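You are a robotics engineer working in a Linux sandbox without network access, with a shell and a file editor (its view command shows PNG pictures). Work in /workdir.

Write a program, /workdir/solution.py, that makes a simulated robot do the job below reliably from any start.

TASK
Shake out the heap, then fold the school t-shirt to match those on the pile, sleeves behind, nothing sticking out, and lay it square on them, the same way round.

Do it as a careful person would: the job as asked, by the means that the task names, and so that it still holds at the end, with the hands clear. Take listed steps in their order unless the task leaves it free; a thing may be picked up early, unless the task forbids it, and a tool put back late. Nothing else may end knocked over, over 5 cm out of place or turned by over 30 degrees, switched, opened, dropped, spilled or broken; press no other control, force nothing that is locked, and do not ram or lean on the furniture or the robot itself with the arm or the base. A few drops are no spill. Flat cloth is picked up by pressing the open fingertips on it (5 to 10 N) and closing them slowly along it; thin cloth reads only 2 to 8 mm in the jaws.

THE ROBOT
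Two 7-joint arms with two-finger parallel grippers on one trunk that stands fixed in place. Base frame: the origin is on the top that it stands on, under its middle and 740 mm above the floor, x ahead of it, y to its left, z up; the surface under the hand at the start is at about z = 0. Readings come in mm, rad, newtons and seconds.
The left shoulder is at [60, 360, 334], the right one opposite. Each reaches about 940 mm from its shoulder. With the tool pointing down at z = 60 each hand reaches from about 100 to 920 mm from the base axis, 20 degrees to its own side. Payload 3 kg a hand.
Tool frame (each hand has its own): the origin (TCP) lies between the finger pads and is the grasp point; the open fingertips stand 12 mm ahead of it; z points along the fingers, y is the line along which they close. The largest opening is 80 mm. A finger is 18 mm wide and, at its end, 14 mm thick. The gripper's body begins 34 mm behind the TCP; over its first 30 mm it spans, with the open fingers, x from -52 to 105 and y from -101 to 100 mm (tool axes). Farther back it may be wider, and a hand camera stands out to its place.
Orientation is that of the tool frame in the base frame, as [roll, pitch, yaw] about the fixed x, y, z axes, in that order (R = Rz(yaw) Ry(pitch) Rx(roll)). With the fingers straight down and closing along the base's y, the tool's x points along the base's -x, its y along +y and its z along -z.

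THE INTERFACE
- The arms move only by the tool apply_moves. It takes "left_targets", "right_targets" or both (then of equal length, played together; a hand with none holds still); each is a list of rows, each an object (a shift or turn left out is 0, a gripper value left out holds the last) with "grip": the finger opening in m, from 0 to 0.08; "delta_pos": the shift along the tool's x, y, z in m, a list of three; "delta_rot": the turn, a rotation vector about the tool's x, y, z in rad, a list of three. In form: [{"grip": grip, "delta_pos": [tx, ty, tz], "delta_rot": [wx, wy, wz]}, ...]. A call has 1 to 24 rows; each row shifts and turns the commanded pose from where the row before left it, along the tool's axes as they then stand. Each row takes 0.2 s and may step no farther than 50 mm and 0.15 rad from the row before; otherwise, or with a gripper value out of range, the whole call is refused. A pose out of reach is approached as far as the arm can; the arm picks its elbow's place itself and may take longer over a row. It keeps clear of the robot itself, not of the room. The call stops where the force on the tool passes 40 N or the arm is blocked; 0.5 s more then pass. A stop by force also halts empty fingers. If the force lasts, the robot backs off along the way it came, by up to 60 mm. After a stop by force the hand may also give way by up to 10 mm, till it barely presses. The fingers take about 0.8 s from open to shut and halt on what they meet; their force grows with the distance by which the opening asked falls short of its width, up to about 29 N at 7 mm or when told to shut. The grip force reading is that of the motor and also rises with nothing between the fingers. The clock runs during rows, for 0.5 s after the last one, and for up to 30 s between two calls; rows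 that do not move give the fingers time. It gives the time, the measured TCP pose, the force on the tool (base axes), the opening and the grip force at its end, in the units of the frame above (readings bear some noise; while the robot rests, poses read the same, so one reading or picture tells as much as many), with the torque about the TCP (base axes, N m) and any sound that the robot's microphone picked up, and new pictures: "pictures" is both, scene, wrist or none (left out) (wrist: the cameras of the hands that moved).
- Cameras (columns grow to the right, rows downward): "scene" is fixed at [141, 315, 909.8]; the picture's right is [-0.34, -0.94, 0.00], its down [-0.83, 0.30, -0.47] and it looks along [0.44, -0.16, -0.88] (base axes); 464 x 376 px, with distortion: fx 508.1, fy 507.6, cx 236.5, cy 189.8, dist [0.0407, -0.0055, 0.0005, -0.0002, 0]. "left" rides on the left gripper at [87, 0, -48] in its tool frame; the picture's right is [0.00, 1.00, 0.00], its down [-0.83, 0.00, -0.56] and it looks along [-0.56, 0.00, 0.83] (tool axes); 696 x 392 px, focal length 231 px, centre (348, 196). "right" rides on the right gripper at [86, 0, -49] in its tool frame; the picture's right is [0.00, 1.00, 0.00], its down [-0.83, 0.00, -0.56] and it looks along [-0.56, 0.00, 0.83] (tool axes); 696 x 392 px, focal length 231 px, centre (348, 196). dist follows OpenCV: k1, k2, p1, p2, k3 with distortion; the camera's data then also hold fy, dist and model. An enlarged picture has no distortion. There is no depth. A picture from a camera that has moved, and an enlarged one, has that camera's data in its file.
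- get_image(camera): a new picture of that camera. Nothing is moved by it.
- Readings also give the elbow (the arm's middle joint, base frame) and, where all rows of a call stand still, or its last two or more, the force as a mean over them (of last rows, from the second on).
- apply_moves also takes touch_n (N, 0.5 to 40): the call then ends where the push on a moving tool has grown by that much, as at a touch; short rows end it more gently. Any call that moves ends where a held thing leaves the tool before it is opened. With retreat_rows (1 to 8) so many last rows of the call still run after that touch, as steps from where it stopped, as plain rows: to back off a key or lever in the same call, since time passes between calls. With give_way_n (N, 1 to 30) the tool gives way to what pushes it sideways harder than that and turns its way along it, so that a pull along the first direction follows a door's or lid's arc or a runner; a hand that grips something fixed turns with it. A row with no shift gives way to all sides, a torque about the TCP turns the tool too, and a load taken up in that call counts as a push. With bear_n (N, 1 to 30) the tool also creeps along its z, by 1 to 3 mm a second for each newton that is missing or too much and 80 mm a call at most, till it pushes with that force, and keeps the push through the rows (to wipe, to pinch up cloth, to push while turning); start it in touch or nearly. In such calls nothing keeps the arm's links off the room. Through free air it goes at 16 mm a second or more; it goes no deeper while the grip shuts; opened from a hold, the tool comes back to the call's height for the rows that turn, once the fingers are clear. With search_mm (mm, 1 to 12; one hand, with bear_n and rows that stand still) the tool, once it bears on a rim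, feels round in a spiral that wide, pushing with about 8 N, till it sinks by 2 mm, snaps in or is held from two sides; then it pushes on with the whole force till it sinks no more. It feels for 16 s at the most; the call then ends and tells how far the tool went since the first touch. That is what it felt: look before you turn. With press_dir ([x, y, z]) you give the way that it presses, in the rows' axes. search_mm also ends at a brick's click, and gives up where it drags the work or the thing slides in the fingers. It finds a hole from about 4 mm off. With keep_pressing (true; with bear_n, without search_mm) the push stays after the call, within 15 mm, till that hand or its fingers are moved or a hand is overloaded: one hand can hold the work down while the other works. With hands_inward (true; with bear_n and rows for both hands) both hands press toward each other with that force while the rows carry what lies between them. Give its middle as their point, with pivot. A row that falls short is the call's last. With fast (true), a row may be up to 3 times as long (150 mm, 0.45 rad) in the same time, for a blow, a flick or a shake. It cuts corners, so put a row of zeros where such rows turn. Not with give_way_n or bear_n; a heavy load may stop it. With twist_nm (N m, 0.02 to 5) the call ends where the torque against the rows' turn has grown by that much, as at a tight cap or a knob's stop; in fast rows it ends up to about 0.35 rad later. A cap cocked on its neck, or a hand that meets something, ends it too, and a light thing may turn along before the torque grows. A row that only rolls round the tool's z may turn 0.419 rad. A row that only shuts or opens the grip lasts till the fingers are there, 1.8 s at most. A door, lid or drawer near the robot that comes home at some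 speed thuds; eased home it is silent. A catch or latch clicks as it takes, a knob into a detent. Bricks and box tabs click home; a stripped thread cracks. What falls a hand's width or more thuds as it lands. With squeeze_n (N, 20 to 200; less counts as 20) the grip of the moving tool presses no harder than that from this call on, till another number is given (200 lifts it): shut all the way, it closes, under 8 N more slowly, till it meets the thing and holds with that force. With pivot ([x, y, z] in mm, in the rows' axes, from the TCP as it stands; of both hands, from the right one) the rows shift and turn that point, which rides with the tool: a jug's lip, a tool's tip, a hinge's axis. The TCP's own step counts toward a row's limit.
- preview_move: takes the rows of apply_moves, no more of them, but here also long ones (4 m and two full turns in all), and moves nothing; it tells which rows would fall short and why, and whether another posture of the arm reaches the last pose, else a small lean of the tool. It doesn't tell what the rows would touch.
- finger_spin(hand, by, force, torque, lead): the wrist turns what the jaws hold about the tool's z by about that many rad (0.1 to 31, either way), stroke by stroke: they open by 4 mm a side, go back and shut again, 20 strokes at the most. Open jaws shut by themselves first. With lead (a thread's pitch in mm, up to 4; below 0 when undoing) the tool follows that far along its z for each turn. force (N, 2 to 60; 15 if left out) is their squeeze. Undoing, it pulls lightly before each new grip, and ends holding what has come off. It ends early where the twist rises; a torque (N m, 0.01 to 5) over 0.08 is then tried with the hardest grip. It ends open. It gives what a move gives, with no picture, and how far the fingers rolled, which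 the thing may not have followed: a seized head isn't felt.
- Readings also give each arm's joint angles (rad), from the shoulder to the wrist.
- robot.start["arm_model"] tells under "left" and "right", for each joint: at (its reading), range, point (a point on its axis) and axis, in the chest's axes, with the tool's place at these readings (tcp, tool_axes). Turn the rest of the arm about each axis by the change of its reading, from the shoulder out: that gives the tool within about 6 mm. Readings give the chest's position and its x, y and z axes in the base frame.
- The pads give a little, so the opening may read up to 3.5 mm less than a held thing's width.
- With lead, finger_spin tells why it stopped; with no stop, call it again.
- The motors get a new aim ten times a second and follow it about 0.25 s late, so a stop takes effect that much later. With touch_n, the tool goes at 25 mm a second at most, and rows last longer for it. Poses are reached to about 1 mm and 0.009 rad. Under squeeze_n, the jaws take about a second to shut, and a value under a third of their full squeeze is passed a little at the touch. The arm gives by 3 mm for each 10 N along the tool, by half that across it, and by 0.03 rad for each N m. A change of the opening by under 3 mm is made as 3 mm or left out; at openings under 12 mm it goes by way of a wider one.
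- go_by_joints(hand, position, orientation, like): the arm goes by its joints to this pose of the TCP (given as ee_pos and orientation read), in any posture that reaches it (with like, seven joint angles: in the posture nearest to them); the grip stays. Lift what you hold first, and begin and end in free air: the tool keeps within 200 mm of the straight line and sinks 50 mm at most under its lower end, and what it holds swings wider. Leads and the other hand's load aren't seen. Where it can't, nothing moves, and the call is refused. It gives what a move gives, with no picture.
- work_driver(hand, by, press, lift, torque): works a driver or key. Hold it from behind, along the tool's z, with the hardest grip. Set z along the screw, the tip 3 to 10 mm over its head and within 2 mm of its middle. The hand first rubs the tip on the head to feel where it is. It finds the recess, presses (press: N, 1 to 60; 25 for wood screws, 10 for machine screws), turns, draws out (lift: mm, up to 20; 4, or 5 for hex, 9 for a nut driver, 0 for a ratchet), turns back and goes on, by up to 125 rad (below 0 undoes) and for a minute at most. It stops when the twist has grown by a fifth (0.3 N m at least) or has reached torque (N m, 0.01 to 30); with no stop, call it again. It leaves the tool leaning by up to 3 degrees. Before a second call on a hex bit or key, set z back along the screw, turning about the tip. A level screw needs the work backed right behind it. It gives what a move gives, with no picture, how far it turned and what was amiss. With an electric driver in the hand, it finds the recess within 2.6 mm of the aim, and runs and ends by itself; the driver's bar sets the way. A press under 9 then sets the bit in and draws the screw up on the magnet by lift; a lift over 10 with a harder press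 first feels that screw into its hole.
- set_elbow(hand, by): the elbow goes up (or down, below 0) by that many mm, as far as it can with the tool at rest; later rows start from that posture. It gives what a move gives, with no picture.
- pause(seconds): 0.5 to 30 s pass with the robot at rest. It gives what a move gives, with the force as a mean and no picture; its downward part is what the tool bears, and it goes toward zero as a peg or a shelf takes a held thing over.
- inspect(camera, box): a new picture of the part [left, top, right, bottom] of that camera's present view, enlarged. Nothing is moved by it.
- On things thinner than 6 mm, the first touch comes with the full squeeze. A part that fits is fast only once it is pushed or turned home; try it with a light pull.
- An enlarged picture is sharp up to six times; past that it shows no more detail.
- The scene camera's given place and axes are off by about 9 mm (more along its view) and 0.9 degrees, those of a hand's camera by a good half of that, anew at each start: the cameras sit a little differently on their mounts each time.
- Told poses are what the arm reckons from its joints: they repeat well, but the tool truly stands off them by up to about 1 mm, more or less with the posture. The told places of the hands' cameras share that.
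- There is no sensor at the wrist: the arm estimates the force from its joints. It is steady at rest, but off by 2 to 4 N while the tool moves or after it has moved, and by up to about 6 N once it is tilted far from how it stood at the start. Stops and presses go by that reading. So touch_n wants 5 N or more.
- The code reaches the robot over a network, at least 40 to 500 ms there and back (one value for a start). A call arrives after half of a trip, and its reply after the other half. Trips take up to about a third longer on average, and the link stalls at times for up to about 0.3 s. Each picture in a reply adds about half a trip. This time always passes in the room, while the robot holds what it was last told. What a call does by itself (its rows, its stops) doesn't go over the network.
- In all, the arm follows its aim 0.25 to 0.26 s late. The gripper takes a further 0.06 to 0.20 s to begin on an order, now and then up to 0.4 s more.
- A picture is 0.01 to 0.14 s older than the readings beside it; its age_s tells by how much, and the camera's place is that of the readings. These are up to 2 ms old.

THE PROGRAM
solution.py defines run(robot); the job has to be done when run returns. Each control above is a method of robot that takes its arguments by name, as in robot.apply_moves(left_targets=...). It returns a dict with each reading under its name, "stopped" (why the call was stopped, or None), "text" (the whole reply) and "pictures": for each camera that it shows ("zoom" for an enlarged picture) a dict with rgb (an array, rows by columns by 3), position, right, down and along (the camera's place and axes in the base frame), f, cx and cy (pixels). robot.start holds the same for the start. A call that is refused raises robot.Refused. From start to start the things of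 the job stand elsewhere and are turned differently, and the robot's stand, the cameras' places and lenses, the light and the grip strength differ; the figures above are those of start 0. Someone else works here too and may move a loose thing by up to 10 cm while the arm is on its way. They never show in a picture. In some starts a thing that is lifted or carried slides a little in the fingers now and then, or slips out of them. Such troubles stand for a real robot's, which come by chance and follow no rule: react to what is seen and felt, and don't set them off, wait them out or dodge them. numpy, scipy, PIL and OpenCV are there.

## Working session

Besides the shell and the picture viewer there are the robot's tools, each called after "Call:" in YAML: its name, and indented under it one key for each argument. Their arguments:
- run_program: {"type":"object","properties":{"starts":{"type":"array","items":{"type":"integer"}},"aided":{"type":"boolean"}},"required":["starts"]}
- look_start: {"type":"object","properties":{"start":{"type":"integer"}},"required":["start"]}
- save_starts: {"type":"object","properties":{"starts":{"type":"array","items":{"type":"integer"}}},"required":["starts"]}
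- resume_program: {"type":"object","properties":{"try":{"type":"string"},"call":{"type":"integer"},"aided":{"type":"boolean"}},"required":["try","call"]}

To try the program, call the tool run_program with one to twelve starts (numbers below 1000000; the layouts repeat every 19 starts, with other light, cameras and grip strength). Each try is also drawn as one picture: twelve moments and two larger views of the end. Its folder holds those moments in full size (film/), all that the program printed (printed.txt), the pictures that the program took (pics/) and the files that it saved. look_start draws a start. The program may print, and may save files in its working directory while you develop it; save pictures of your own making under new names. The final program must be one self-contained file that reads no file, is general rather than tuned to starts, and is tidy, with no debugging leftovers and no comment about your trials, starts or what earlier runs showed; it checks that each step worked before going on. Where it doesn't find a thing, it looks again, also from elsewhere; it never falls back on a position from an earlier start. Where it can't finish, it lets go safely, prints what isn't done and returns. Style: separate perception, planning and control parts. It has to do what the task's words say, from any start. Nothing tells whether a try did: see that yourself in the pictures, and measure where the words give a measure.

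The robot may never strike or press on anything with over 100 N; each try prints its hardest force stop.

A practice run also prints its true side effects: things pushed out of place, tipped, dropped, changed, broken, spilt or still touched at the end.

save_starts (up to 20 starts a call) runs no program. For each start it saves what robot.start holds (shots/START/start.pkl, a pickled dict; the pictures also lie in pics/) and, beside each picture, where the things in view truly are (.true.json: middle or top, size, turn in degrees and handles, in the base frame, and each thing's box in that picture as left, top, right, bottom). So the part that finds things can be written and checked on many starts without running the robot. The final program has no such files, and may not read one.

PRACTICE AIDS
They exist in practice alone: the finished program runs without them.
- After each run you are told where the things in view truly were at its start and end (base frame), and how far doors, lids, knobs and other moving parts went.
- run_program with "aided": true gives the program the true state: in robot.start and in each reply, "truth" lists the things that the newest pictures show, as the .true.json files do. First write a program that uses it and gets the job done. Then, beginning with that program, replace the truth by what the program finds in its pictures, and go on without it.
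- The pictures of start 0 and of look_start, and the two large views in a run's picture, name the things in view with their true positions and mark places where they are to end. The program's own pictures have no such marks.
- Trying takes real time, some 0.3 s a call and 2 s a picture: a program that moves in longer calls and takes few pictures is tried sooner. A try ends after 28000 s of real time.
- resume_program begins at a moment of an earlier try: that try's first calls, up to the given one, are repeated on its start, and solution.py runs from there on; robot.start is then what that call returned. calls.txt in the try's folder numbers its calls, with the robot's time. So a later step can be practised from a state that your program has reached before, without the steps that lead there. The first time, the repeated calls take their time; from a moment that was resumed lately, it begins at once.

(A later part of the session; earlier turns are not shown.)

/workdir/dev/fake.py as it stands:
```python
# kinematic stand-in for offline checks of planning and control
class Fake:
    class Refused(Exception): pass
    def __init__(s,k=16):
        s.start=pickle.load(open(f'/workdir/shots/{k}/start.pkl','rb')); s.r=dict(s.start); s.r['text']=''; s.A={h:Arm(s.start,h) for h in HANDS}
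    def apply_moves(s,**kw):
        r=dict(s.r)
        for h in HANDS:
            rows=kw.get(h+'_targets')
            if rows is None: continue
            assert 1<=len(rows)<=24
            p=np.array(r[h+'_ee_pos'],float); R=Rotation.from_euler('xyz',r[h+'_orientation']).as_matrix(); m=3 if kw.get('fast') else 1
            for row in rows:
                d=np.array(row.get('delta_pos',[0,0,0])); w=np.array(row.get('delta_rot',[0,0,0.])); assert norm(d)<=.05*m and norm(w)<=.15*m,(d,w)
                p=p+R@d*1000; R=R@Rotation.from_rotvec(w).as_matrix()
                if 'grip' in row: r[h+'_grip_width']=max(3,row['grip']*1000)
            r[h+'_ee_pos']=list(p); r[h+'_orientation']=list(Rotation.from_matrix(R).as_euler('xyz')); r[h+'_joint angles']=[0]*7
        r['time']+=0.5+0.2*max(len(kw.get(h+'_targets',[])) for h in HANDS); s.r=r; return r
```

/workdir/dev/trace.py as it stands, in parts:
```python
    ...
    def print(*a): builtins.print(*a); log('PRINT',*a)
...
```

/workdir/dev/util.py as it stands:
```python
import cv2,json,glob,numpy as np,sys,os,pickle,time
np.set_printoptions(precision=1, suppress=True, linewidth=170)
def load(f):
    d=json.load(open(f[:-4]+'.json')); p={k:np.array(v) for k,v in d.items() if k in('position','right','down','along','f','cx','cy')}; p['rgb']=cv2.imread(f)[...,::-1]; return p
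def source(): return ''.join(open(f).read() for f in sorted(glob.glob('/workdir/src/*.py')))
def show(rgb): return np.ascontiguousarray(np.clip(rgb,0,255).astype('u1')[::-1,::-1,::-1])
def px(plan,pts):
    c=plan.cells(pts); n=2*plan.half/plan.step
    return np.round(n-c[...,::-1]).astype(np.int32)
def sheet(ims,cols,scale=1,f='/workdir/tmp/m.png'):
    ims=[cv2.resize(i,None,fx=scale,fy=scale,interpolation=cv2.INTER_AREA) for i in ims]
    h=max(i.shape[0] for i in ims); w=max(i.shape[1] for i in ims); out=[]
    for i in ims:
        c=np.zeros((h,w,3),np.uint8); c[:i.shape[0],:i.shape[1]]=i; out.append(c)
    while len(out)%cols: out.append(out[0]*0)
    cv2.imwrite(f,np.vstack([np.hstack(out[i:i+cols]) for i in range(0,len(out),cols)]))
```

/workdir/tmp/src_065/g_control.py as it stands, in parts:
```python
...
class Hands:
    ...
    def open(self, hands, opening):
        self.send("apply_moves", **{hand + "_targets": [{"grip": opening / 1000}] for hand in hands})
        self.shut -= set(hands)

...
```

```bash
cd /workdir; sed -n 80,204p src/e_plan.py; sed -n 150,278p src/d_arm.py
```

```text
                return


def around(angle, most=0.6):
    return [(25 * abs(offset), angle + offset) for offset in np.arange(-most, most + 0.01, 0.15)]


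def plan_trail(room, grip, toward):
    """Lift the shirt by one point, so that it hangs out, and trail it down toward the left (+1) or right."""
    footprint = [(x, y) for x in (0, -130, -260, -390, -500) for y in (-85, 85)]
    plans = []
    for hand in HANDS:
        if not 275 < room.arms[hand].radius(grip.point) < 780:
            continue
        first, last = HANDS[::toward]
        pinches = [(first, (0, 0)), (last, (-470, 80)), (last, (-470, -80))]
        for frame in places(room, footprint, around(toward * np.pi / 2), pinches, count=8):
            start, end = frame.world([-HANG_ONE + 20, 0]), frame.origin
            options = []
            for cost, keys in grip.starts():
                lifted = pose(grip.point, 480, keys[0][3]) if grip.height > PILE_TOP else pose((2 * grip.point + SWEET_SPOT) / 3, 300, keys[0][3])
                for yaw in wrap(frame.angle + np.arange(4) * np.pi / 2, keys[0][3]):
                    way = [lifted, pose((start + SWEET_SPOT) / 2, HANG_ONE, yaw), pose(start, HANG_ONE - 20, yaw), pose(end, 28, yaw)]
                    options.append((cost + 2 * abs(yaw - keys[0][3]), keys + way + [risen(way[-1])]))
            plans.append(room.choose({hand: options}))
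            if plans[-1]:
                break
    return best_plan(plans)


def stroked(key, toward, by, up=12.0):
    """Key poses in which the opened fingers stroke on over a turned-up edge, to lay it down, and rise."""
    swept = shifted(key, by * unit(heading(toward)), up)
    return [swept, risen(swept)]


def lay_keys(frame, across, yaw, drop, inset=0.0):
    """One hand's way from where the shirt hangs free to where it is laid; the lower end is dragged a little."""
    keys = [pose(frame.world([x, across]), z, yaw) for x, z in ((-drop - 20, drop + 35), (-drop + 60, drop - 45), (-130, 145))]
    down, closing = pose(frame.world([0, across - np.sign(across) * inset]), 24, yaw), unit(yaw + np.pi / 2)
    return keys + [down] + stroked(down, closing * np.sign(closing @ (down[:2] - frame.world([-150, 0]))), 20)


def plan_hang(room, grips, frame, width, drop, inset=0.0):
    """Lift the shirt by two points, the first ending on the frame's left, and lay it in that frame."""
    span, middle = grips[0].point - grips[1].point, (grips[0].point + grips[1].point) / 2
    hang = frame.world([-0.7 * drop, 0])
    plans = []
    for hands in (HANDS, HANDS[::-1]):
        natural = -np.pi / 2 + np.pi * (hands != HANDS)
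        first, last = wrap(heading(span) + natural), wrap(frame.angle + np.pi / 2 + natural)
        if max(abs(first), abs(last)) > 2.1:
            continue
        turn, options = last - first, {}
        for hand, grip, side in zip(hands, grips, SIDES):
            options[hand] = []
            for cost, keys in grip.starts():
                carried = keys[0][3] + turn
                for extra in [0.0] + [wrap(frame.angle + flip - carried) for flip in (0, np.pi)]:
                    way = [pose(middle + (hang - middle) * t + side * unit(heading(span) + turn * t) * norm(span) / 2,
                                z, keys[0][3] + (turn + extra) * t)
                           for t, z in ((0, 110), (0.3, 270), (0.65, 400), (1, drop + 60))]
                    way += lay_keys(frame, side * width / 2, carried + extra, drop, inset)
                    options[hand].append((cost + 3 * abs(extra), keys + way))
        plan = room.choose(options)
        plans.append(plan and (plan[0] - 4 * abs(turn), plan[1]))
    return best_plan(plans)


def plan_spread(room, pairs, angle, drop):
    """Hang the shirt from one of these pairs of grips and lay it out along a heading; gives the action and its frame."""
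    away = np.cos(angle) > 0
    footprint = [(x, side * y) for x, y in ((20, 235 if away else 185), (-150, 170), (-0.9 * drop, 165)) for side in SIDES]
    pinches = [(hand, (x, side * np.cos(angle) * y)) for x, y in ((-275, 140), (0, 225))[:1 + away] for hand, side in zip(HANDS, SIDES)]
    width = max(norm(pairs[0][0].point - pairs[0][1].point), 440)
    for frame in places(room, footprint, around(angle), pinches, count=14):
        plan = best_plan(plan_hang(room, pair, frame, width, drop, inset=0 if away else 50) for pair in pairs)
        if plan:
            return *plan, frame, drop
    return None


def plan_lay(room, holding, frame, width, drop):
    """The way down for a shirt that hangs from both hands, as near to the frame as they can."""
    across = frame.local([holding[hand][:2] for hand in HANDS])[:, 1]
    sides = np.sign(across - across.mean())
    for back, inset, narrower in sorted(itertools.product((0, 15, 30, 60, 100), (0, 20, 40, 70), (0, 50, 150)), key=lambda c: 2 * c[0] + c[1] + c[2]):
        nearer = Frame(frame.world([-back, 0]), frame.angle)
        plan = room.choose({hand: [(0.0, [holding[hand]] + lay_keys(nearer, side * (width - narrower) / 2, holding[hand][3], drop, inset))]
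                            for hand, side in zip(HANDS, sides)})
        if plan:
            return plan[1]
    raise Trouble("no room to lay the shirt down")


def plan_set_down(room, poses, holding):
    """Ways to lower what hangs from the hands, if possible over the free middle of the table."""
    held = np.mean([poses[hand] for hand in holding], 0)
    for share in (1.0, 0.7, 0.4) if held[2] > CRUISE else ():
        moved = {hand: shifted(here, share * (SWEET_SPOT + [0, 60] - held[:2])) for hand, here in poses.items()}
        plan = room.choose({hand: [(0.0, [poses[hand], key, at_height(key, 45 if hand in holding else key[2])])] for hand, key in moved.items()})
        if plan:
            return plan[1]
    floors = {hand: 45 + PILE_TOP * (room.pile.distance(poses[hand][:2]) < 110) for hand in holding}
    return {hand: [at_height(poses[hand], min(poses[hand][2], floors[hand]))] for hand in holding}


def plan_look(room, point, height, hands):
    """A pose from which one hand's camera looks down on a point; the first of the hands that is near enough."""
    for hand in sorted(hands, key=lambda hand: max(room.arms[hand].radius(point), 640)):
        arm = room.arms[hand]
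        for radius in np.arange(max(arm.radius(point) + 40, 300), 280, -20):
            key = arm.at(arm.azimuth(point), radius, height, 0.45)
            if arm.reach_slack(key) > 35 and room.choose({hand: [(0.0, [key, key])]}):
                return hand, key
    raise Trouble("no pose to look from")


def plan_sightings(room, hand, point):
    """Poses from which a hand's camera sees a point from different sides and heights."""
    arm = room.arms[hand]
    keys = [shifted(arm.at(arm.azimuth(point) + aside, arm.radius(point) + out, z, lean), turn=turn)
            for aside, out, z, turn, lean in ((0.0, 90, 250, 0.0, 0.5), (0.45, 110, 390, -1.5, 0.0), (0.0, 60, 440, 0.0, 0.45),
                                              (-0.45, 110, 400, 1.4, 0.0), (0.0, 170, 420, 2.4, -0.2))]
    return [key for key in keys if room.choose({hand: [(0.0, [key, key])]})]
    pile: Box = None

    def feet(self):
        return [arm.shoulder[:2] for arm in self.arms.values()]

    def free(self, points):
        """How far points of the table are from its rim and from all that stands on it."""
        gaps = [-self.table.distance(points) - 15, self.pile.distance(points) - BOARD_RIM, norm(points) - TRUNK_RADIUS]
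        return np.min(gaps + [norm(points - foot) - FOOT_RADIUS for foot in self.feet()], 0)

    def slack(self, hand, poses):
        """How much room one arm has to spare in these poses, the other arm aside."""
        arm = self.arms[hand]
        centres, radii = arm.balls(poses)
        gaps = [arm.reach_slack(poses), (norm(centres[..., :2]) - radii).min(-1) - TRUNK_RADIUS]
        for other in self.arms.values():
            count = len(HAND_BALLS) if other is arm else len(radii)
            away = centres[..., :count, :] - other.shoulder
            away[..., 2] = np.maximum(away[..., 2], 0)
            gaps.append((norm(away) - radii[:count]).min(-1) - FOOT_RADIUS)
        corners = arm.on_hand(poses, HAND_CORNERS)
        gaps.append(2 * (corners[..., 2].min(-1) - 20))
        if self.table is not None:
            inside = -self.table.distance(centres[..., :2])
            for over, height in SURROUNDS:
                away = np.stack([inside - over, centres[..., 2] - height])
                gaps.append((np.hypot(*np.maximum(away, 0)) + np.minimum(away.max(0), 0) - radii).min(-1))
        if self.pile is not None:
            gaps.append(np.maximum(self.pile.distance(corners[..., :2]) - 12, 2 * (corners[..., 2] - PILE_TOP - 4)).min(-1))
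            tips = arm.on_hand(poses, FINGERTIPS)
            gaps.append(np.maximum(self.pile.distance(tips[..., :2]) - BOARD_RIM, tips[..., 2] + 20 - PILE_TOP).min(-1))
        return np.min(gaps, 0)

    def gap(self, left, right, give=0.0):
        """The room between the two arms in these poses.

        All but the hands may overlap by the give, as the robot then swings its elbows aside.
        """
        (a, radii), (b, _) = self.arms["left"].balls(left), self.arms["right"].balls(right)
        links = np.arange(len(radii)) > len(HAND_BALLS)
        radii = radii + np.where(links, 10, 4)
        give = give * (links[:, None] | links)
        gaps = norm(a[..., :, None, :] - b[..., None, :, :]) - radii[:, None] - radii
        return np.maximum(gaps, (gaps + give) / (1 + give / 25)).min((-1, -2))

    def path_slack(self, hand, paths):
        """The least slack along each path, given by its key poses; also the paths filled in."""
        arm = self.arms[hand]
        dense = arm.eased(fill_in(paths))
        slack = self.slack(hand, dense).min(-1)
        jumps = np.abs(np.diff(arm.joints(dense)[..., [0, 6]], axis=-2)).max((-1, -2)) > np.pi
        uneven = (np.abs(arm.rotation(dense)[..., 2, 1]) > 0.05) | (np.abs(dense[..., 4]) > 0.3)
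        tipped = (uneven & (dense[..., 2] < TOUCH + 4)).any(-1)
        return np.where(jumps | tipped, np.minimum(slack, -50), slack), dense

    def leaned_apart(self, paths, lean):
        """The two hands' paths with the wrists leaning away from each other by so much more."""
        toward = lean * unit(heading(np.subtract(paths["right"], paths["left"])))
        return {hand: [arm.tipped(key, side * way) for key, way in zip(paths[hand], toward)]
                for (hand, arm), side in zip(self.arms.items(), (1, -1))}

    def parked(self, hand):
        arm = self.arms[hand]
        return arm.at(0.7 * np.sign(arm.shoulder[1]), 380, 420)

    def choose(self, options, enough=25.0, give=18.0, keep=7):
        """From each working hand's (cost, key poses) options, the best that can be done together.

        Gives (merit, {hand: key poses}), or None. A hand without options stays parked.
        """
        count = len(next(iter(options.values()))[0][1])
        short = {}
        for hand in HANDS:
            costs, paths = map(np.array, zip(*options.get(hand, [(0.0, [self.parked(hand)] * count)])))
            slack, dense = self.path_slack(hand, paths)
            costs = costs + 60 * np.abs(dense[..., 4] * (dense[..., 2] < 24)).max(-1)
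            best = [k for k in np.argsort(costs - np.minimum(slack, enough))[:40] if slack[k] > 0][:keep]
            if not best:
                return None
            short[hand] = costs[best], slack[best], dense[best], paths[best]
        (cost_l, slack_l, dense_l, _), (cost_r, slack_r, dense_r, _) = short["left"], short["right"]
        slack = np.minimum(self.gap(dense_l[:, None], dense_r[None], give).min(-1), np.minimum.outer(slack_l, slack_r))
        merit = np.where(slack > 0, np.minimum(slack, enough) - np.add.outer(cost_l, cost_r), -np.inf)
        if not np.isfinite(merit.max()):
            return None
        picks = dict(zip(HANDS, np.unravel_index(merit.argmax(), merit.shape)))
        return merit.max(), {hand: short[hand][3][picks[hand]] for hand in options}

    def swing(self, hand, start, goal, height, count=7):
        """Key poses of an empty hand: up to a height, round its own foot, and down to the goal."""
        arm = self.arms[hand]
        ends = np.array([start, goal])
        if norm(start[:2] - goal[:2]) > 20:
            ends[:, 2] = np.maximum(ends[:, 2], height)
        polar = np.c_[arm.azimuth(ends), arm.radius(ends), ends[:, 2], ends[:, 4], arm.joints(ends)[:, 6]]
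        steps = np.linspace(polar[0], polar[1], count)
        keys = np.array([arm.at(*step[:4]) for step in steps])
        keys[:, 3] -= arm.sense * steps[:, 4]
        lowered = [np.linspace(key, at_height(key, end[2]), 3)[1:] for key, end in ((keys[0], start), (keys[-1], goal))]
        return np.concatenate([lowered[0][::-1], keys, lowered[1]])

    def routes(self, start, goal, spare):
        """Ways for both empty hands from start to goal, with their slack, the simplest first."""
        park = {hand: self.parked(hand) for hand in HANDS}
        stops = [[]]
        for one, other in (HANDS, HANDS[::-1]):
            stops.append([{one: goal[one], other: start[other]}])
        for one, other in (HANDS, HANDS[::-1]):
            stops.append([{one: start[one], other: park[other]}, {one: goal[one], other: park[other]}])
        for first, last in itertools.product(HANDS, HANDS):
            stops.append([{**start, first: park[first]}, park, {**goal, last: park[last]}])
        for between, height in itertools.product(stops, (CRUISE, CLEAR)):
            stations = [start, *between, goal]
            paths = {hand: np.concatenate([self.swing(hand, a[hand], b[hand], height) for a, b in zip(stations, stations[1:])])
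                     for hand in HANDS}
            eased = {hand: self.arms[hand].eased(paths[hand]) for hand in HANDS}
            slacks = np.array([self.gap(eased["left"], eased["right"])] + [self.slack(h, eased[h]) for h in HANDS])
            yield (slacks.min(1) - np.minimum(slacks[:, [0, -1]].min(1) - 4, [spare, 8, 8])).min(), paths

    def route(self, start, goal, wary):
        tried = []
        for slack, paths in self.routes(start, goal, 80 if wary else 25):
            if slack > 0:
                return paths
            tried.append((slack, paths))
        slack, paths = max(tried, key=lambda pair: pair[0])
        if slack < -25:
            raise Trouble("no clear way for the arms")
        return paths
```

```bash
cd /workdir; sed -n 1,150p src/d_arm.py | grep -n -i "SURROUNDS" -B3 -A3; grep -n "class Patch" -A62 src/b_see.py; cat runs/065_start215/printed.txt; cat runs/065_start226/printed.txt; for s in 209 211 212 213 214 217 221 223 224 227; do echo == $s; cat runs/065_start$s/printed.txt; tail -1 runs/065_start$s/calls.txt | cut -c1-80; done
```

```text
10-CRUISE = 170.0      # height from which an empty hand passes over the cloth and the pile
11-CLEAR = 370.0       # and over whatever stands beside the table
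12-# Room is left for furniture at the table's rim and for things on it: how far they reach over the rim, and how high.
13:SURROUNDS = ((25.0, 170.0), (-45.0, 340.0))
14-TRUNK_RADIUS, FOOT_RADIUS = 40.0, 95.0
15-HAND_BALLS = np.array([[0, 0, -12, 25], [0, 0, -78, 48], [0, 62, -72, 42], [0, -62, -72, 42],
16-                       [72, 0, -66, 38], [0, 0, -140, 50]], float)
125:class Patch:
126-    """One connected piece of blue cloth in a top view."""
127-    plan: Map
128-    rgb: np.ndarray
129-    mask: np.ndarray
130-    whole: bool
131-
132-    def __post_init__(self):
133-        self.area = self.mask.sum() * self.plan.step ** 2
134-        self.centre = self.plan.world(np.argwhere(self.mask).mean(0))
135-        contours = cv2.findContours(self.mask.astype(np.uint8), cv2.RETR_EXTERNAL, cv2.CHAIN_APPROX_NONE)[0]
136-        ring = self.plan.world(max(contours, key=len)[:, 0, ::-1])
137-        ring = ndimage.gaussian_filter1d(ring, 1.5, axis=0, mode="wrap")
138-        if cv2.contourArea(ring.astype(np.float32), True) < 0:
139-            ring = ring[::-1]
140-        along = np.r_[0, np.cumsum(norm(np.diff(ring, axis=0)))]
141-        ticks = np.arange(0, along[-1], RING_STEP)
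142-        self.ring = np.stack([np.interp(ticks, along, c) for c in ring.T], -1)
143-
144-    @functools.cached_property
145-    def depths(self):
146-        return (ndimage.distance_transform_edt(self.mask) - ndimage.distance_transform_edt(~self.mask)) * self.plan.step
147-
148-    def depth(self, points):
149-        """How far points lie inside the outline."""
150-        return self.plan.read(self.depths, points)
151-
152-    def nearest(self, point):
153-        return self.ring[norm(self.ring - point).argmin()]
154-
155-    def box(self):
156-        """The smallest rectangle around it, heading along its longer sides."""
157-        centre, size, degrees = cv2.minAreaRect(self.ring.astype(np.float32))
158-        angle = np.radians(degrees) + (np.pi / 2 if size[0] < size[1] else 0)
159-        return Box(Frame(np.array(centre), angle), np.array(sorted(size, reverse=True)))
160-
161-    def marks(self):
162-        """The points of the chest print that show: those of the disc, and those of the lettering."""
163-        colour = log_colour(self.rgb, 0.8 / self.plan.step)
164-        inner = ndimage.binary_erosion(self.mask, iterations=max(1, int(4 / self.plan.step)))
165-        pale = inner & (colour[..., 0] > np.median(colour[..., 0][self.mask]) + 0.6)
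166-        warmth = colour[..., 0] - colour[..., 2]
167-        disc = ndimage.binary_opening(pale & (warmth > 0.35), iterations=max(1, int(2 / self.plan.step)))
168-        rim = ndimage.binary_dilation(disc, iterations=max(2, int(7 / self.plan.step)))
169-        return [self.plan.world(np.argwhere(m)) for m in (disc, pale & ~rim & (warmth > -0.3))]
170-
171-
172-def hidden_by(box, picture, points, z):
173-    """Which points at height z the pile hides from a camera."""
174-    eye = np.asarray(picture["position"])
175-    shares = [(eye[2] - height) / (eye[2] - z) for height in (z, PILE_TOP / 2, PILE_TOP + 4)]
176-    return np.min([box.distance(eye[:2] + (points - eye[:2]) * share) for share in shares], 0) < 15
177-
178-
179-def find_patches(picture, plan, z, allowed=None):
180-    """The pieces of blue cloth in a picture, taken to lie at height z, largest first."""
181-    rgb, seen = plan.draw(picture, z)
182-    blue = is_blue(rgb, 1.0 / plan.step) & seen
183-    if allowed is not None:
184-        blue &= allowed(plan.points())
185-    labels, count = ndimage.label(ndimage.binary_opening(ndimage.binary_fill_holes(blue), iterations=2))
186-    unseen = ~ndimage.binary_erosion(seen, iterations=3)
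187-    masks = [labels == k for k in range(1, count + 1)]
Beginning anew: too long or too short, something sticks out
Beginning anew: creased
Looking again: stopped in row 1 (left hand): the force on the tool passed its limit at 40 N (the readings are from after the stop); the commanded pose is now the measured one
Looking again: no cloth between the fingers
Looking again: no cloth between the fingers
Not done: the shirt is not folded and on the pile
Looking again: the arms can't reach down onto the pile
Looking again: no cloth between the fingers
Looking again: the arms can't reach down onto the pile
Looking again: the arms can't reach down onto the pile
Looking again: no cloth between the fingers
Looking again: no cloth between the fingers
Looking again: the arms can't reach down onto the pile
Not done: the shirt is not folded and on the pile
== 209
Beginning anew: collar off the middle
Done: the shirt lies folded on the pile.
239 566.1 s apply_moves
== 211
Done: the shirt lies folded on the pile.
121 291.0 s apply_moves
== 212
Done: the shirt lies folded on the pile.
123 306.0 s apply_moves
== 213
Beginning anew: off the pile's middle
Looking again: no cloth between the fingers
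Beginning anew: something sticks out
Looking again: no cloth between the fingers
Looking again: no way to lift the shirt onto the pile
Done: the shirt lies folded on the pile.
793 1982.0 s apply_moves
== 214
Done: the shirt lies folded on the pile.
147 338.3 s apply_moves
== 217
Looking again: stopped in row 3 (right hand): the force on the tool passed its limit at 40 N (the readings are from after the stop); the commanded pose is now the measured one
Done: the shirt lies folded on the pile.
188 440.8 s apply_moves
== 221
Looking again: no cloth between the fingers
Done: the shirt lies folded on the pile.
154 339.8 s apply_moves
== 223
Beginning anew: too wide or too narrow
Done: the shirt lies folded on the pile.
216 511.0 s apply_moves
== 224
Done: the shirt lies folded on the pile.
126 285.9 s apply_moves
== 227
Beginning anew: something sticks out
Done: the shirt lies folded on the pile.
264 630.7 s apply_moves
```

```bash
cd /workdir; cat tmp/zv.py; cat tmp/replay.py; cat dev/hooks.py; cat dev/trace.py; cat exp/e51.py
```

```text
# top views of all zoom pictures of a clean run: python tmp/zv.py scale N RUN_startK[:from[:to]]
exec(open('/workdir/dev/util.py').read()); exec(source())
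def zooms(d):
    T={int(l.split()[0]):float(l.split()[1]) for l in open(d+'/calls.txt')}
    for f in sorted(glob.glob(d+'/pics/*zoom.png'),key=lambda f:int(os.path.basename(f).split('_')[0])):
        n=int(os.path.basename(f).split('_')[0]); p=load(f); h,w=p['rgb'].shape[:2]
        ray=p['along']+p['right']*(w/2-p['cx'])/p['f']+p['down']*(h/2-p['cy'])/p['f']; c=(p['position']+ray*(6-p['position'][2])/ray[2])[:2]
        yield n,T.get(n,0),p,c
if __name__=='__main__':
  ims=[]
  for a in sys.argv[3:]:
    a,*r=a.split(':'); r=[int(x) for x in r]+[0,9999][len(r):]
    for n,t,p,c in zooms('/workdir/runs/'+a):
        if not r[0]<=n<=r[1]: continue
        rgb,seen=Map(Frame(c,0.),300,1.5).draw(p,6); im=show(rgb*seen[...,None]*1.2); cv2.putText(im,f'{n} t{t:.0f} {c[0]:.0f},{c[1]:.0f}',(4,28),0,1.0,(255,255,255),2); ims.append(im)
  sheet(ims,int(sys.argv[2]),float(sys.argv[1]))
# replay a clean run's pictures through the current src with an ideal robot
exec(open('/workdir/dev/vlib.py').read()); exec(open('/workdir/dev/fake.py').read())
def ap(s,**kw):
    r=_ap(s,**kw); r['stopped']=None; return r
_ap=Fake.apply_moves; Fake.apply_moves=ap
Fake.preview_move=lambda s,**k:{'text':''}
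Fake.pause=lambda s,**k:s.r
Fake.set_elbow=lambda s,**k:s.r
class End(Exception): pass
def replay(run,last=9999):
    d='/workdir/runs/'+run; k=int(run.split('start')[1]); robot=Fake(k%19)
    fs=[f for f in sorted(glob.glob(d+'/pics/*.png'),key=lambda f:int(os.path.basename(f).split('_')[0])) if not os.path.basename(f).startswith('000')]
    def nxt(name):
        f=fs.pop(0); n=int(os.path.basename(f).split('_')[0]); robot.n=n
        if n>last: raise End()
        if name not in f[-10:]: print('DIVERGED',name,f)
        return {'pictures':{name:load(f)}}
    robot.get_image=lambda camera:nxt(camera); robot.inspect=lambda camera,box:nxt('zoom')
    job=Job(robot); job.hands.straighten=lambda:None
    return job,robot


# dev hooks
import builtins, pickle, time, traceback, os
np.set_printoptions(precision=1, suppress=True, linewidth=200)
T0=time.time()
def log(*a):
    with open('log.txt','a') as f: builtins.print(*a,file=f)
class Spy:
    def __init__(s,robot): s.r=robot; s.start=robot.start; s.Refused=robot.Refused; s.n=0; s.truth={}; s.note(robot.start)
    def note(s,r):
        for t in r.get('truth') or []:
            k=t['name']
            if k.startswith('folded'): k+=' top' if t['centre'][2]>30 else ' low'
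            s.truth['shirt' if 'own_corners' in t else k]=t
    def __getattr__(s,name):
        def f(**kw):
            r=getattr(s.r,name)(**kw); s.n+=1; s.note(r)
            if name=='preview_move': log('   ',r['text'][:300].replace('\n','|')); return r
            if name not in('get_image','inspect'):
                hs=[h for h in HANDS if h+'_targets' in kw or kw.get('hand')==h]
                log(f"#{s.n} {name[:5]} {[k for k in kw if 'targets' not in k and k not in('position','orientation','like')] or ''} t={r['time']:.0f}/{time.time()-T0:.0f}",*[f"{h[0]}:{np.round(r[h+'_ee_pos']).astype(int)} F{np.round(r[h+'_wrist_force']).astype(int)} w{r[h+'_grip_width']} q{np.round(r[h+'_joint angles'],1) if abs(r[h+'_joint angles'][2])>0.9 or 'approach' in r['text'] else ''}" for h in hs],(r['stopped'] or '')[:150],*[l[:200] for l in r['text'].split('\n') if 'approach' in l])
            return r
        return f
def keep(name,patch,spy,**more):
    pickle.dump(dict(origin=patch.plan.frame.origin,half=patch.plan.half,step=patch.plan.step,rgb=np.clip(patch.rgb,0,255).astype('u1'),mask=np.packbits(patch.mask),truth=dict(spy.truth),call=spy.n,**more),open(name+'.pkl','wb'))
def resumed(robot,k=16):
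    if 'arm_model' not in robot.start:
        st=pickle.load(open(f'/workdir/shots/{k}/start.pkl','rb'))
        for key in ('arm_model','chest axes','chest position'): robot.start[key]=st[key]
    return Spy(robot)
def shirt(spy):
    t=spy.truth.get('shirt')
    if t: log('   shirt',t['own_corners'],'neck',t['neck'],'open',t['lies_open'],'top',t['top_z'],'c',t['centre'],[(k[-3:],v['centre'][:2],v.get('turn')) for k,v in spy.truth.items() if k.startswith('folded')])
def snap(name,picture,centre,half,z,step=1.0):
    rgb,_=Map(Frame(np.array(centre,float),0.0),half,step).draw(picture,z); cv2.imwrite(name+'.png',np.clip(rgb,0,255).astype('u1')[::-1,::-1,::-1])
def variant():
    k=0
    while True:
        try: os.mkdir(f'/workdir/tmp/var{k}'); log('VARIANT',k); return k
        except FileExistsError: k+=1
def job_from(spy,folder,view):
    d=pickle.load(open(f'/workdir/runs/{folder}/{view}.pkl','rb')); r=d['room']; job=Job(spy)
    job.room.table=Box(Frame(r[0],r[1]),r[2]); job.room.pile=Box(Frame(r[3],r[4]),r[5]); job.size=r[5]+SOFT_EDGE; job.steps=list(d['steps'])
    n=d['rgb'].shape[0]; p=Patch(Map(Frame(d['origin'],0.0),d['half'],d['step']),d['rgb'].astype('f4'),np.unpackbits(d['mask'])[:n*n].reshape(n,n).astype(bool),True)
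    job.where=p.centre; job.place=Frame(np.array([570.,0]),0.); spy.truth.update(d['truth']); job.hands.mounts.update(d.get('mounts',{})); return job,p
def local_truth(spy,frame,tag):
    t=spy.truth['shirt']; P=np.array(t['own_corners']+[t['neck'],t['centre']],float)
    log('  ',tag,*[f"{n}{np.round(np.r_[frame.local(q[:2]),q[2]]).astype(int)}" for n,q in zip(('H0','H1','S2','S3','N','C'),P)],'top',t['top_z'])
_run=run
def run(robot):
    spy=Spy(robot) if 'arm_model' in robot.start else resumed(robot); count=[0]; depth=[0]
    global print
    def print(*a): builtins.print(*a); log('PRINT',*a)
    def wrap_look(name):
        old=getattr(Job,name)
        def f(self,*a):
            p=old(self,*a); k=count[0]; count[0]+=1
            keep(f'v{k:02d}',p,spy,steps=list(self.steps),kind=name,mounts=self.hands.mounts,room=(self.room.table.frame.origin,self.room.table.frame.angle,self.room.table.size,self.room.pile.frame.origin,self.room.pile.frame.angle,self.room.pile.size))
            name=='look_at_pile' and 'shirt' in spy.truth and self.on_pile and local_truth(spy,self.room.pile.frame,'ONPILE')
            log(f'LOOK v{k:02d} {name}{a} call {spy.n} t={self.hands.reading["time"]:.0f} after {self.steps[-1:]} area {p.area:.0f}'); shirt(spy)
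            try:
                s=find_shirt(p); q=find_packet(p)
                if s: log(f'   SHIRT hem {s.hem.origin} {s.hem.angle:.2f} w {s.width:.0f} L {s.length:.0f} face {s.face()} flat {s.is_flat(0)} corners {[round(norm(s.corner(q)-[0,q*s.width/2])) for q in SIDES]} neck {s.neck():.0f} sleeves {s.sleeve(1)} {s.sleeve(-1)}')
                if q: log(f'   PACKET {q.box.frame.origin} {np.degrees(q.box.frame.angle):.1f} {q.box.size} excess {q.excess():.0f} crease {q.creases():.0f} disc {q.disc} fill {p.area/q.box.size.prod():.2f}',self.size is not None and q.faults(self.size))
            except Exception: log(traceback.format_exc())
            return p
        setattr(Job,name,f)
    wrap_look('look'); wrap_look('look_at_pile')
    def wrap_fn(name,show):
        old=globals()[name]
        def f(*a,**k):
            t=time.time(); depth[0]+=1
            try: r=old(*a,**k)
            finally: depth[0]-=1
            if not depth[0]: log(f'   {name} {time.time()-t:.1f}s',r and show(r))
            return r
        globals()[name]=f
    wrap_fn('plan_lay_on_pile',len); wrap_fn('plan_half_fold',lambda r:(round(r[0]),{h:k[[2,-3],:2].round().tolist() for h,k in r[1].items()})); wrap_fn('find_neck',lambda q:(q.origin,round(q.angle,2))); wrap_fn('plan_lift',lambda r:(round(r[0]),{h:k[2] for h,k in r[1].items()},r[2]))
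    wrap_fn('plan_side_fold',lambda r:(round(r[0]),{h:k[2] for h,k in r[1].items()})); wrap_fn('plan_spread',lambda r:(r[2].origin,round(r[2].angle,2))); wrap_fn('realign',lambda r:(r.hem.origin,round(r.hem.angle,2),round(r.length),r.reach(1,np.arange(20,400,40)),r.reach(-1,np.arange(20,400,40))))
    for nm in ('lay_flat','spread'):
        def mk(old,nm):
            def f(self,a,fr,*m): log('   STEP',self.steps[-1],fr.origin,round(fr.angle,2),{h:np.round(self.room.arms[h].eased(k[2]),2) for h,k in a.items()}); return old(self,a,fr,*m)
            return f
        setattr(Job,nm,mk(getattr(Job,nm),nm))
    old_cf=Hands.could_follow
    def cf(self,paths,step): r=old_cf(self,paths,step); r or log('   PREVIEW',r,{h:np.round(k[min(1,len(k)-1)],2).tolist() for h,k in paths.items()}); return r
    Hands.could_follow=cf
    old_put=Job.put_down
    def put(self,ways,*a):
        if a==(24,) and spy.truth:
            spy.get_image(camera='left')
            local_truth(spy,self.room.pile.frame,'HANGING')
        return old_put(self,ways,*a)
    Job.put_down=put
    old_line=Job.fold_line
    def fl(self,s,side): r=old_line(self,s,side); log('   LINE',side,r,'edges',s.edge(1),s.edge(-1)); return r
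    Job.fold_line=fl
    try: (globals().get('main') or _run)(spy)
    except Exception: log(traceback.format_exc())
    log('END')
class Stop(Exception): pass
def limited(hard):
    old=Job.step
    def f(self):
        if self.hands.reading['time']>hard: raise Stop()
        return old(self)
    Job.step=f
def main(spy):
    limited(400)
    def no(self): raise Stop()
    Job.take_off=no
    old=Packet.faults
    def ff(self,size):
        r=old(self,size)
        if r and traceback.extract_stack()[-2].name=='fold': log('PRINT would begin anew',r); return []
        return r
    Packet.faults=ff
    _run(spy)
```

```bash
cd /workdir; python tmp/zv.py 0.42 11 065_start215:30; cp tmp/m.png tmp/m215.png; python tmp/zv.py 0.42 11 065_start213:30; cp tmp/m.png tmp/m213.png
```

```text
(no output)
```

View /workdir/tmp/m215.png

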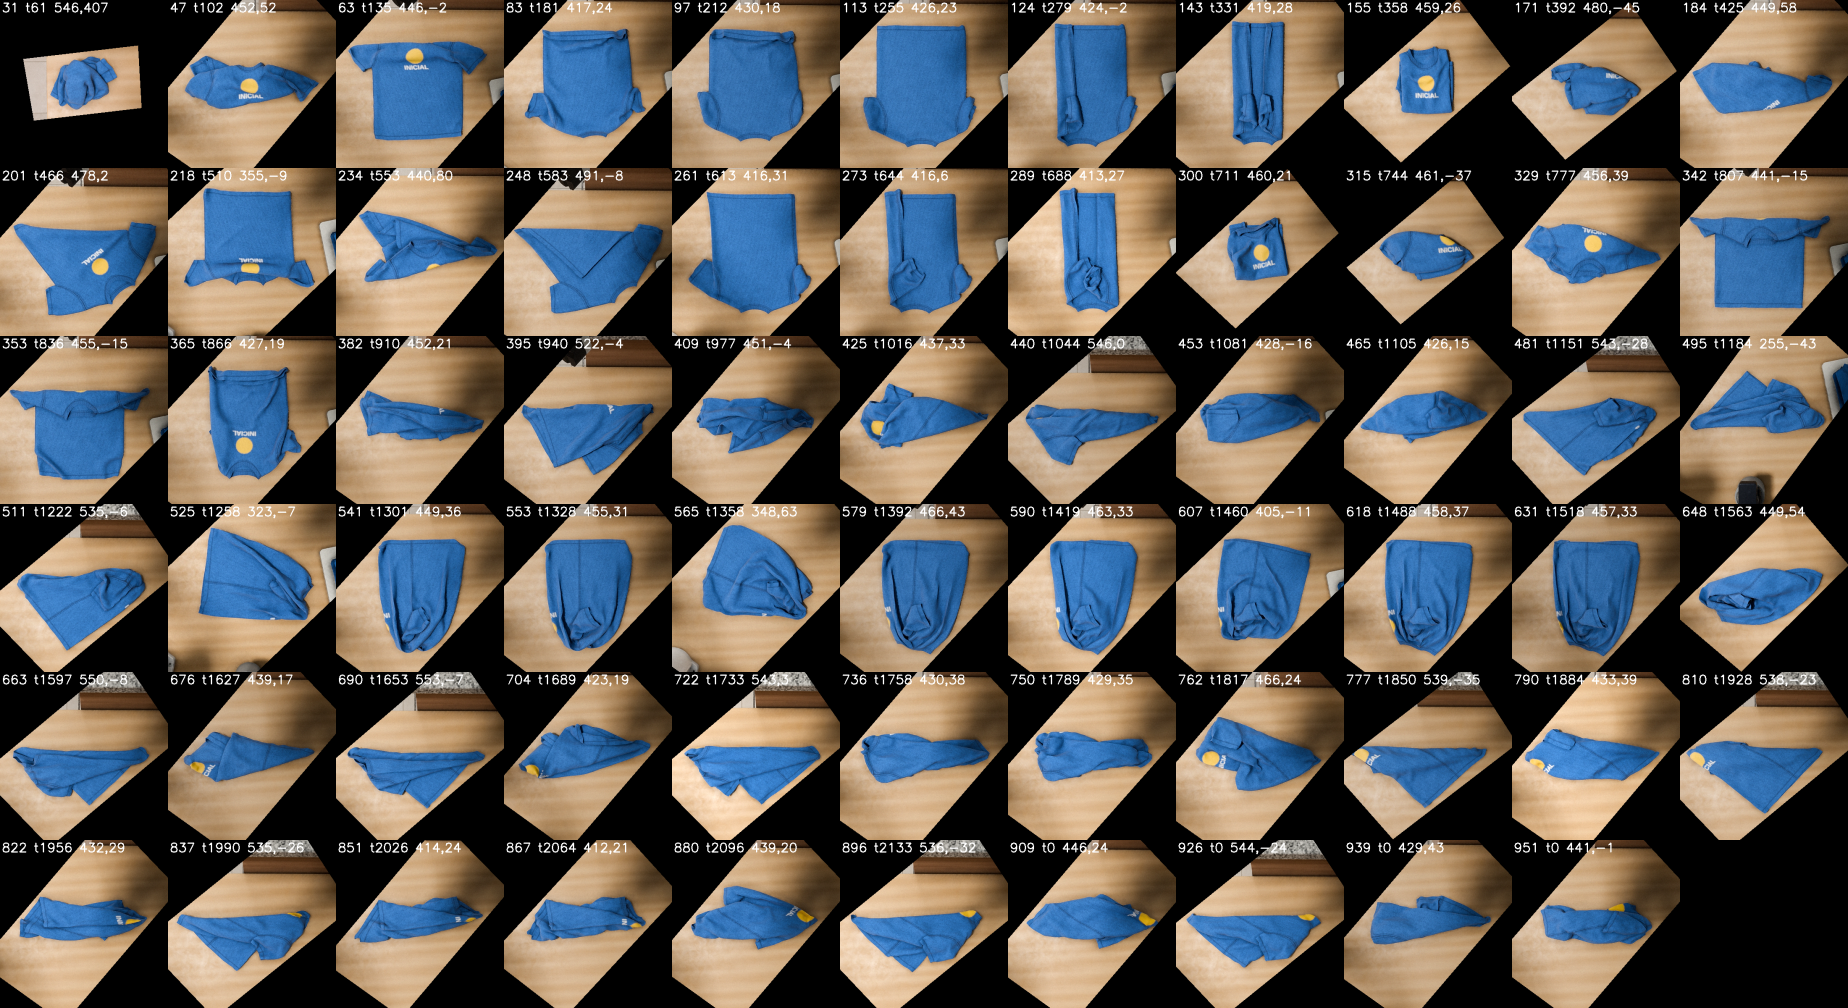

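View /workdir/tmp/m213.png

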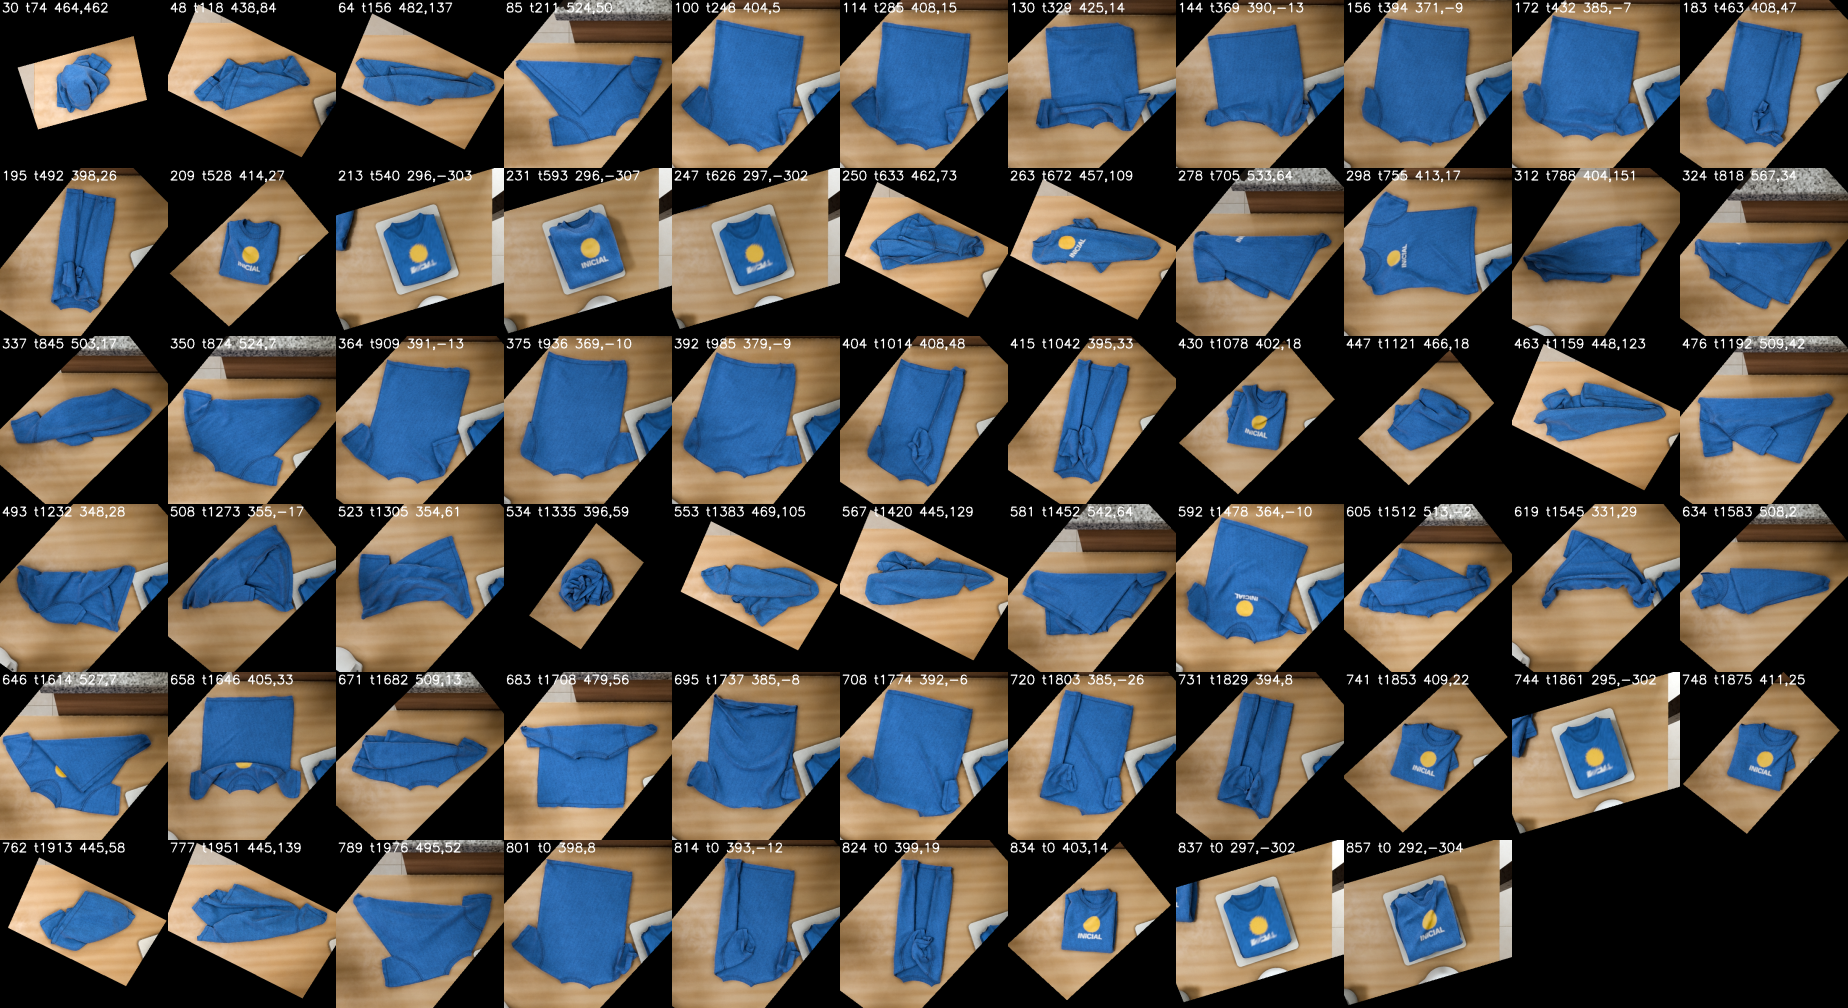

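```bash
cd /workdir; ls shots | head -30; ls shots/1/pics; python - <<'E'
import json,glob
for k in (1,11):
    seen=set()
    for f in glob.glob(f'/workdir/shots/{k}/pics/*.true.json'):
        d=json.load(open(f))
        for t in (d if isinstance(d,list) else d.get('things',[])):
            s=json.dumps({a:b for a,b in t.items() if a not in('box',)})[:260]
            if s not in seen: seen.add(s); print(k,s)
E
ls runs | grep -E 'start(172|182)'; cat src/a_base.py | sed -n 1,83p
```

```text
0
1
10
11
12
13
14
15
16
17
18
2
3
4
5
6
7
8
9
000_left.json
000_left.png
000_left.true.json
000_right.json
000_right.png
000_right.true.json
000_scene.json
000_scene.png
000_scene.true.json
1 {"name": "blue school t-shirt", "centre": [237.0, -86.0, 32.0], "corners": [[145.0, -173.0, 8.0], [232.0, -194.0, 2.0], [305.0, 16.0, 3.0], [249.0, 27.0, 4.0]], "top_z": 111.0, "own_corners": [[205.0, -13.0, 1.0], [238.0, -78.0, 1.0], [163.0, -167.0, 1.0], [29
11 {"name": "blue school t-shirt", "centre": [510.0, 38.0, 32.0], "corners": [[472.0, -84.0, 8.0], [559.0, -59.0, 2.0], [519.0, 160.0, 3.0], [465.0, 141.0, 4.0]], "top_z": 111.0, "own_corners": [[446.0, 85.0, 1.0], [507.0, 45.0, 1.0], [486.0, -70.0, 1.0], [517.0,
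064_start172
064_start182
"""Shake out a t-shirt, fold it like those on the pile and lay it on them.

Lengths are in mm and angles in rad, in the robot's base frame. The file has
five parts: geometry, perception, planning, control and the job itself.
"""
import contextlib
import functools
import itertools
from dataclasses import dataclass, replace

import cv2
import numpy as np
from scipy import ndimage, optimize, signal, stats
from scipy.spatial.transform import Rotation

HANDS = ("left", "right")


class Trouble(Exception):
    """A step did not work; the job looks again and goes on from what it sees."""


class FellShort(Trouble):
    """An arm could not take the posture that its way asked for."""


# ------------------------------------------------------------------ geometry

def unit(angle):
    return np.stack([np.cos(angle), np.sin(angle)], -1)


def heading(vector):
    vector = np.asarray(vector)
    return np.arctan2(vector[..., 1], vector[..., 0])


def wrap(angle, about=0.0, period=2 * np.pi):
    return (angle - about + period / 2) % period - period / 2 + about


def norm(vector):
    return np.linalg.norm(vector, axis=-1)


@dataclass
class Frame:
    """A place and a heading on the table; local points are (ahead, left)."""
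    origin: np.ndarray
    angle: float

    @property
    def axes(self):
        return unit(self.angle + np.array([0, np.pi / 2]))

    def world(self, points):
        return self.origin + np.asarray(points, float) @ self.axes

    def local(self, points):
        return (np.asarray(points, float) - self.origin) @ self.axes.T


@dataclass
class Box:
    """A rectangle on the table, centred on its frame."""
    frame: Frame
    size: np.ndarray

    def corners(self):
        return self.frame.world(np.array([[1, 1], [-1, 1], [-1, -1], [1, -1]]) * self.size / 2)

    def distance(self, points):
        """Distance from the outline, below zero inside."""
        over = np.abs(self.frame.local(points)) - self.size / 2
        return norm(np.maximum(over, 0)) + np.minimum(over.max(-1), 0)

    def grown(self, by):
        return Box(self.frame, self.size + 2 * by)

    @staticmethod
    def between(frame, low, high):
        low, high = np.asarray(low, float), np.asarray(high, float)
        return Box(Frame(frame.world((low + high) / 2), frame.angle), high - low)
```

Call:
look_start:
  start: 1

```text
time: 0.0
left_ee_pos: [616.5, 124.4, 346.2]
left_orientation: [3.141, 0.0, -3.142]
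left_wrist_force: [0.0, 0.0, 0.0]
left_wrist_torque: [0.0, 0.0, 0.0]
left_grip_width: 79.9
left_gripper_force: 0.1
left_joint angles: [0.316, 0.161, 0.091, 1.827, -0.016, 1.154, 0.41]
left_elbow: [182.9, 311.9, 633.3]
right_ee_pos: [490.7, -362.3, 351.4]
right_orientation: [3.142, 0.0, -3.142]
right_wrist_force: [0.0, 0.0, 0.0]
right_wrist_torque: [0.0, 0.0, 0.0]
right_grip_width: 79.9
right_gripper_force: 0.1
right_joint angles: [0.014, -0.368, -0.017, 2.409, -0.007, 1.101, 0.0]
right_elbow: [23.1, -362.1, 658.8]
chest position: [-0.2, 0.1, 334.1]
chest axes: [[1.0, 0.0, 0.0], [0.0, 1.0, 0.0], [0.0, 0.0, 1.0]]
pictures: runs/066_start1/pics/000_scene.png, runs/066_start1/pics/000_right.png, runs/066_start1/pics/000_left.png
```

```bash
cd /workdir; ls runs/064_start172 runs/064_start172/film runs/064_start172/pics; cat runs/064_start172/log.txt | head -30; ls runs/064_start172/*.png; python - <<'E'
import cv2,numpy as np,glob
ims=[]
for r in ('172','182'):
    fs=sorted(glob.glob(f'/workdir/runs/064_start{r}/pics/*.png'))
    fs=[f for f in fs if not f.split('/')[-1].startswith('000')]
    a=[cv2.resize(cv2.imread(f),(464,261)) for f in fs][:8]
    while len(a)<8: a.append(np.zeros_like(a[0]))
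    ims+= [np.hstack(a[:4]),np.hstack(a[4:])]
cv2.imwrite('/workdir/tmp/m.png',np.vstack(ims))
E
```

```text
runs/064_start172:
calls.txt
film
film.png
log.txt
pics
printed.txt
solution.py

runs/064_start172/film:
00_0s.png
01_0s.png
02_9s.png
03_9s.png
04_9s.png
05_16s.png
06_16s.png
07_21s.png
08_21s.png
09_21s.png
10_26s.png
11_26s.png

runs/064_start172/pics:
000_left.json
000_left.png
000_right.json
000_right.png
000_scene.json
000_scene.png
002_left.json
002_left.png
003_right.json
003_right.png
005_left.json
005_left.png
006_right.json
006_right.png
009_left.json
009_left.png
010_right.json
010_right.png
014_left.json
014_left.png
015_right.json
015_right.png
017_left.json
017_left.png
019_right.json
019_right.png
#1 apply  t=2/1 l:[398 237 541] F[0 2 1] w79.9 q r:[ 398 -236  540] F[ 1  0 -2] w79.9 q 
#4 apply  t=5/5 l:[384 518 540] F[1 0 0] w79.9 q r:[ 385 -517  540] F[ 2  0 -4] w79.9 q 
#7 apply  t=9/27 l:[158 707 539] F[1 0 0] w79.9 q r:[ 157 -707  541] F[ 1  0 -2] w79.9 q 
#10 go_by ['hand'] t=13/44 l:[159 708 539] F[ 2  0 -1] w79.9 q 
#11 apply  t=16/46 l:[419 360 542] F[0 1 0] w79.9 q r:[ 420 -360  542] F[ 1  0 -3] w79.9 q 
#14 apply  t=21/52 l:[297 630 540] F[ 0  1 -2] w79.9 q r:[ 297 -630  539] F[ 0  1 -3] w79.9 q 
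#17 apply  t=25/57 l:[297 630 540] F[ 0  1 -2] w50.2 q r:[ 297 -630  539] F[ 0  1 -3] w50.2 q 
#18 apply  t=26/57 l:[350 605 421] F[1 1 1] w50.2 q r:[ 351 -605  420] F[ 0 -1 -2] w50.2 q 
PRINT Not done: the heap and the pile are not both to be seen
END
runs/064_start172/film.png
```

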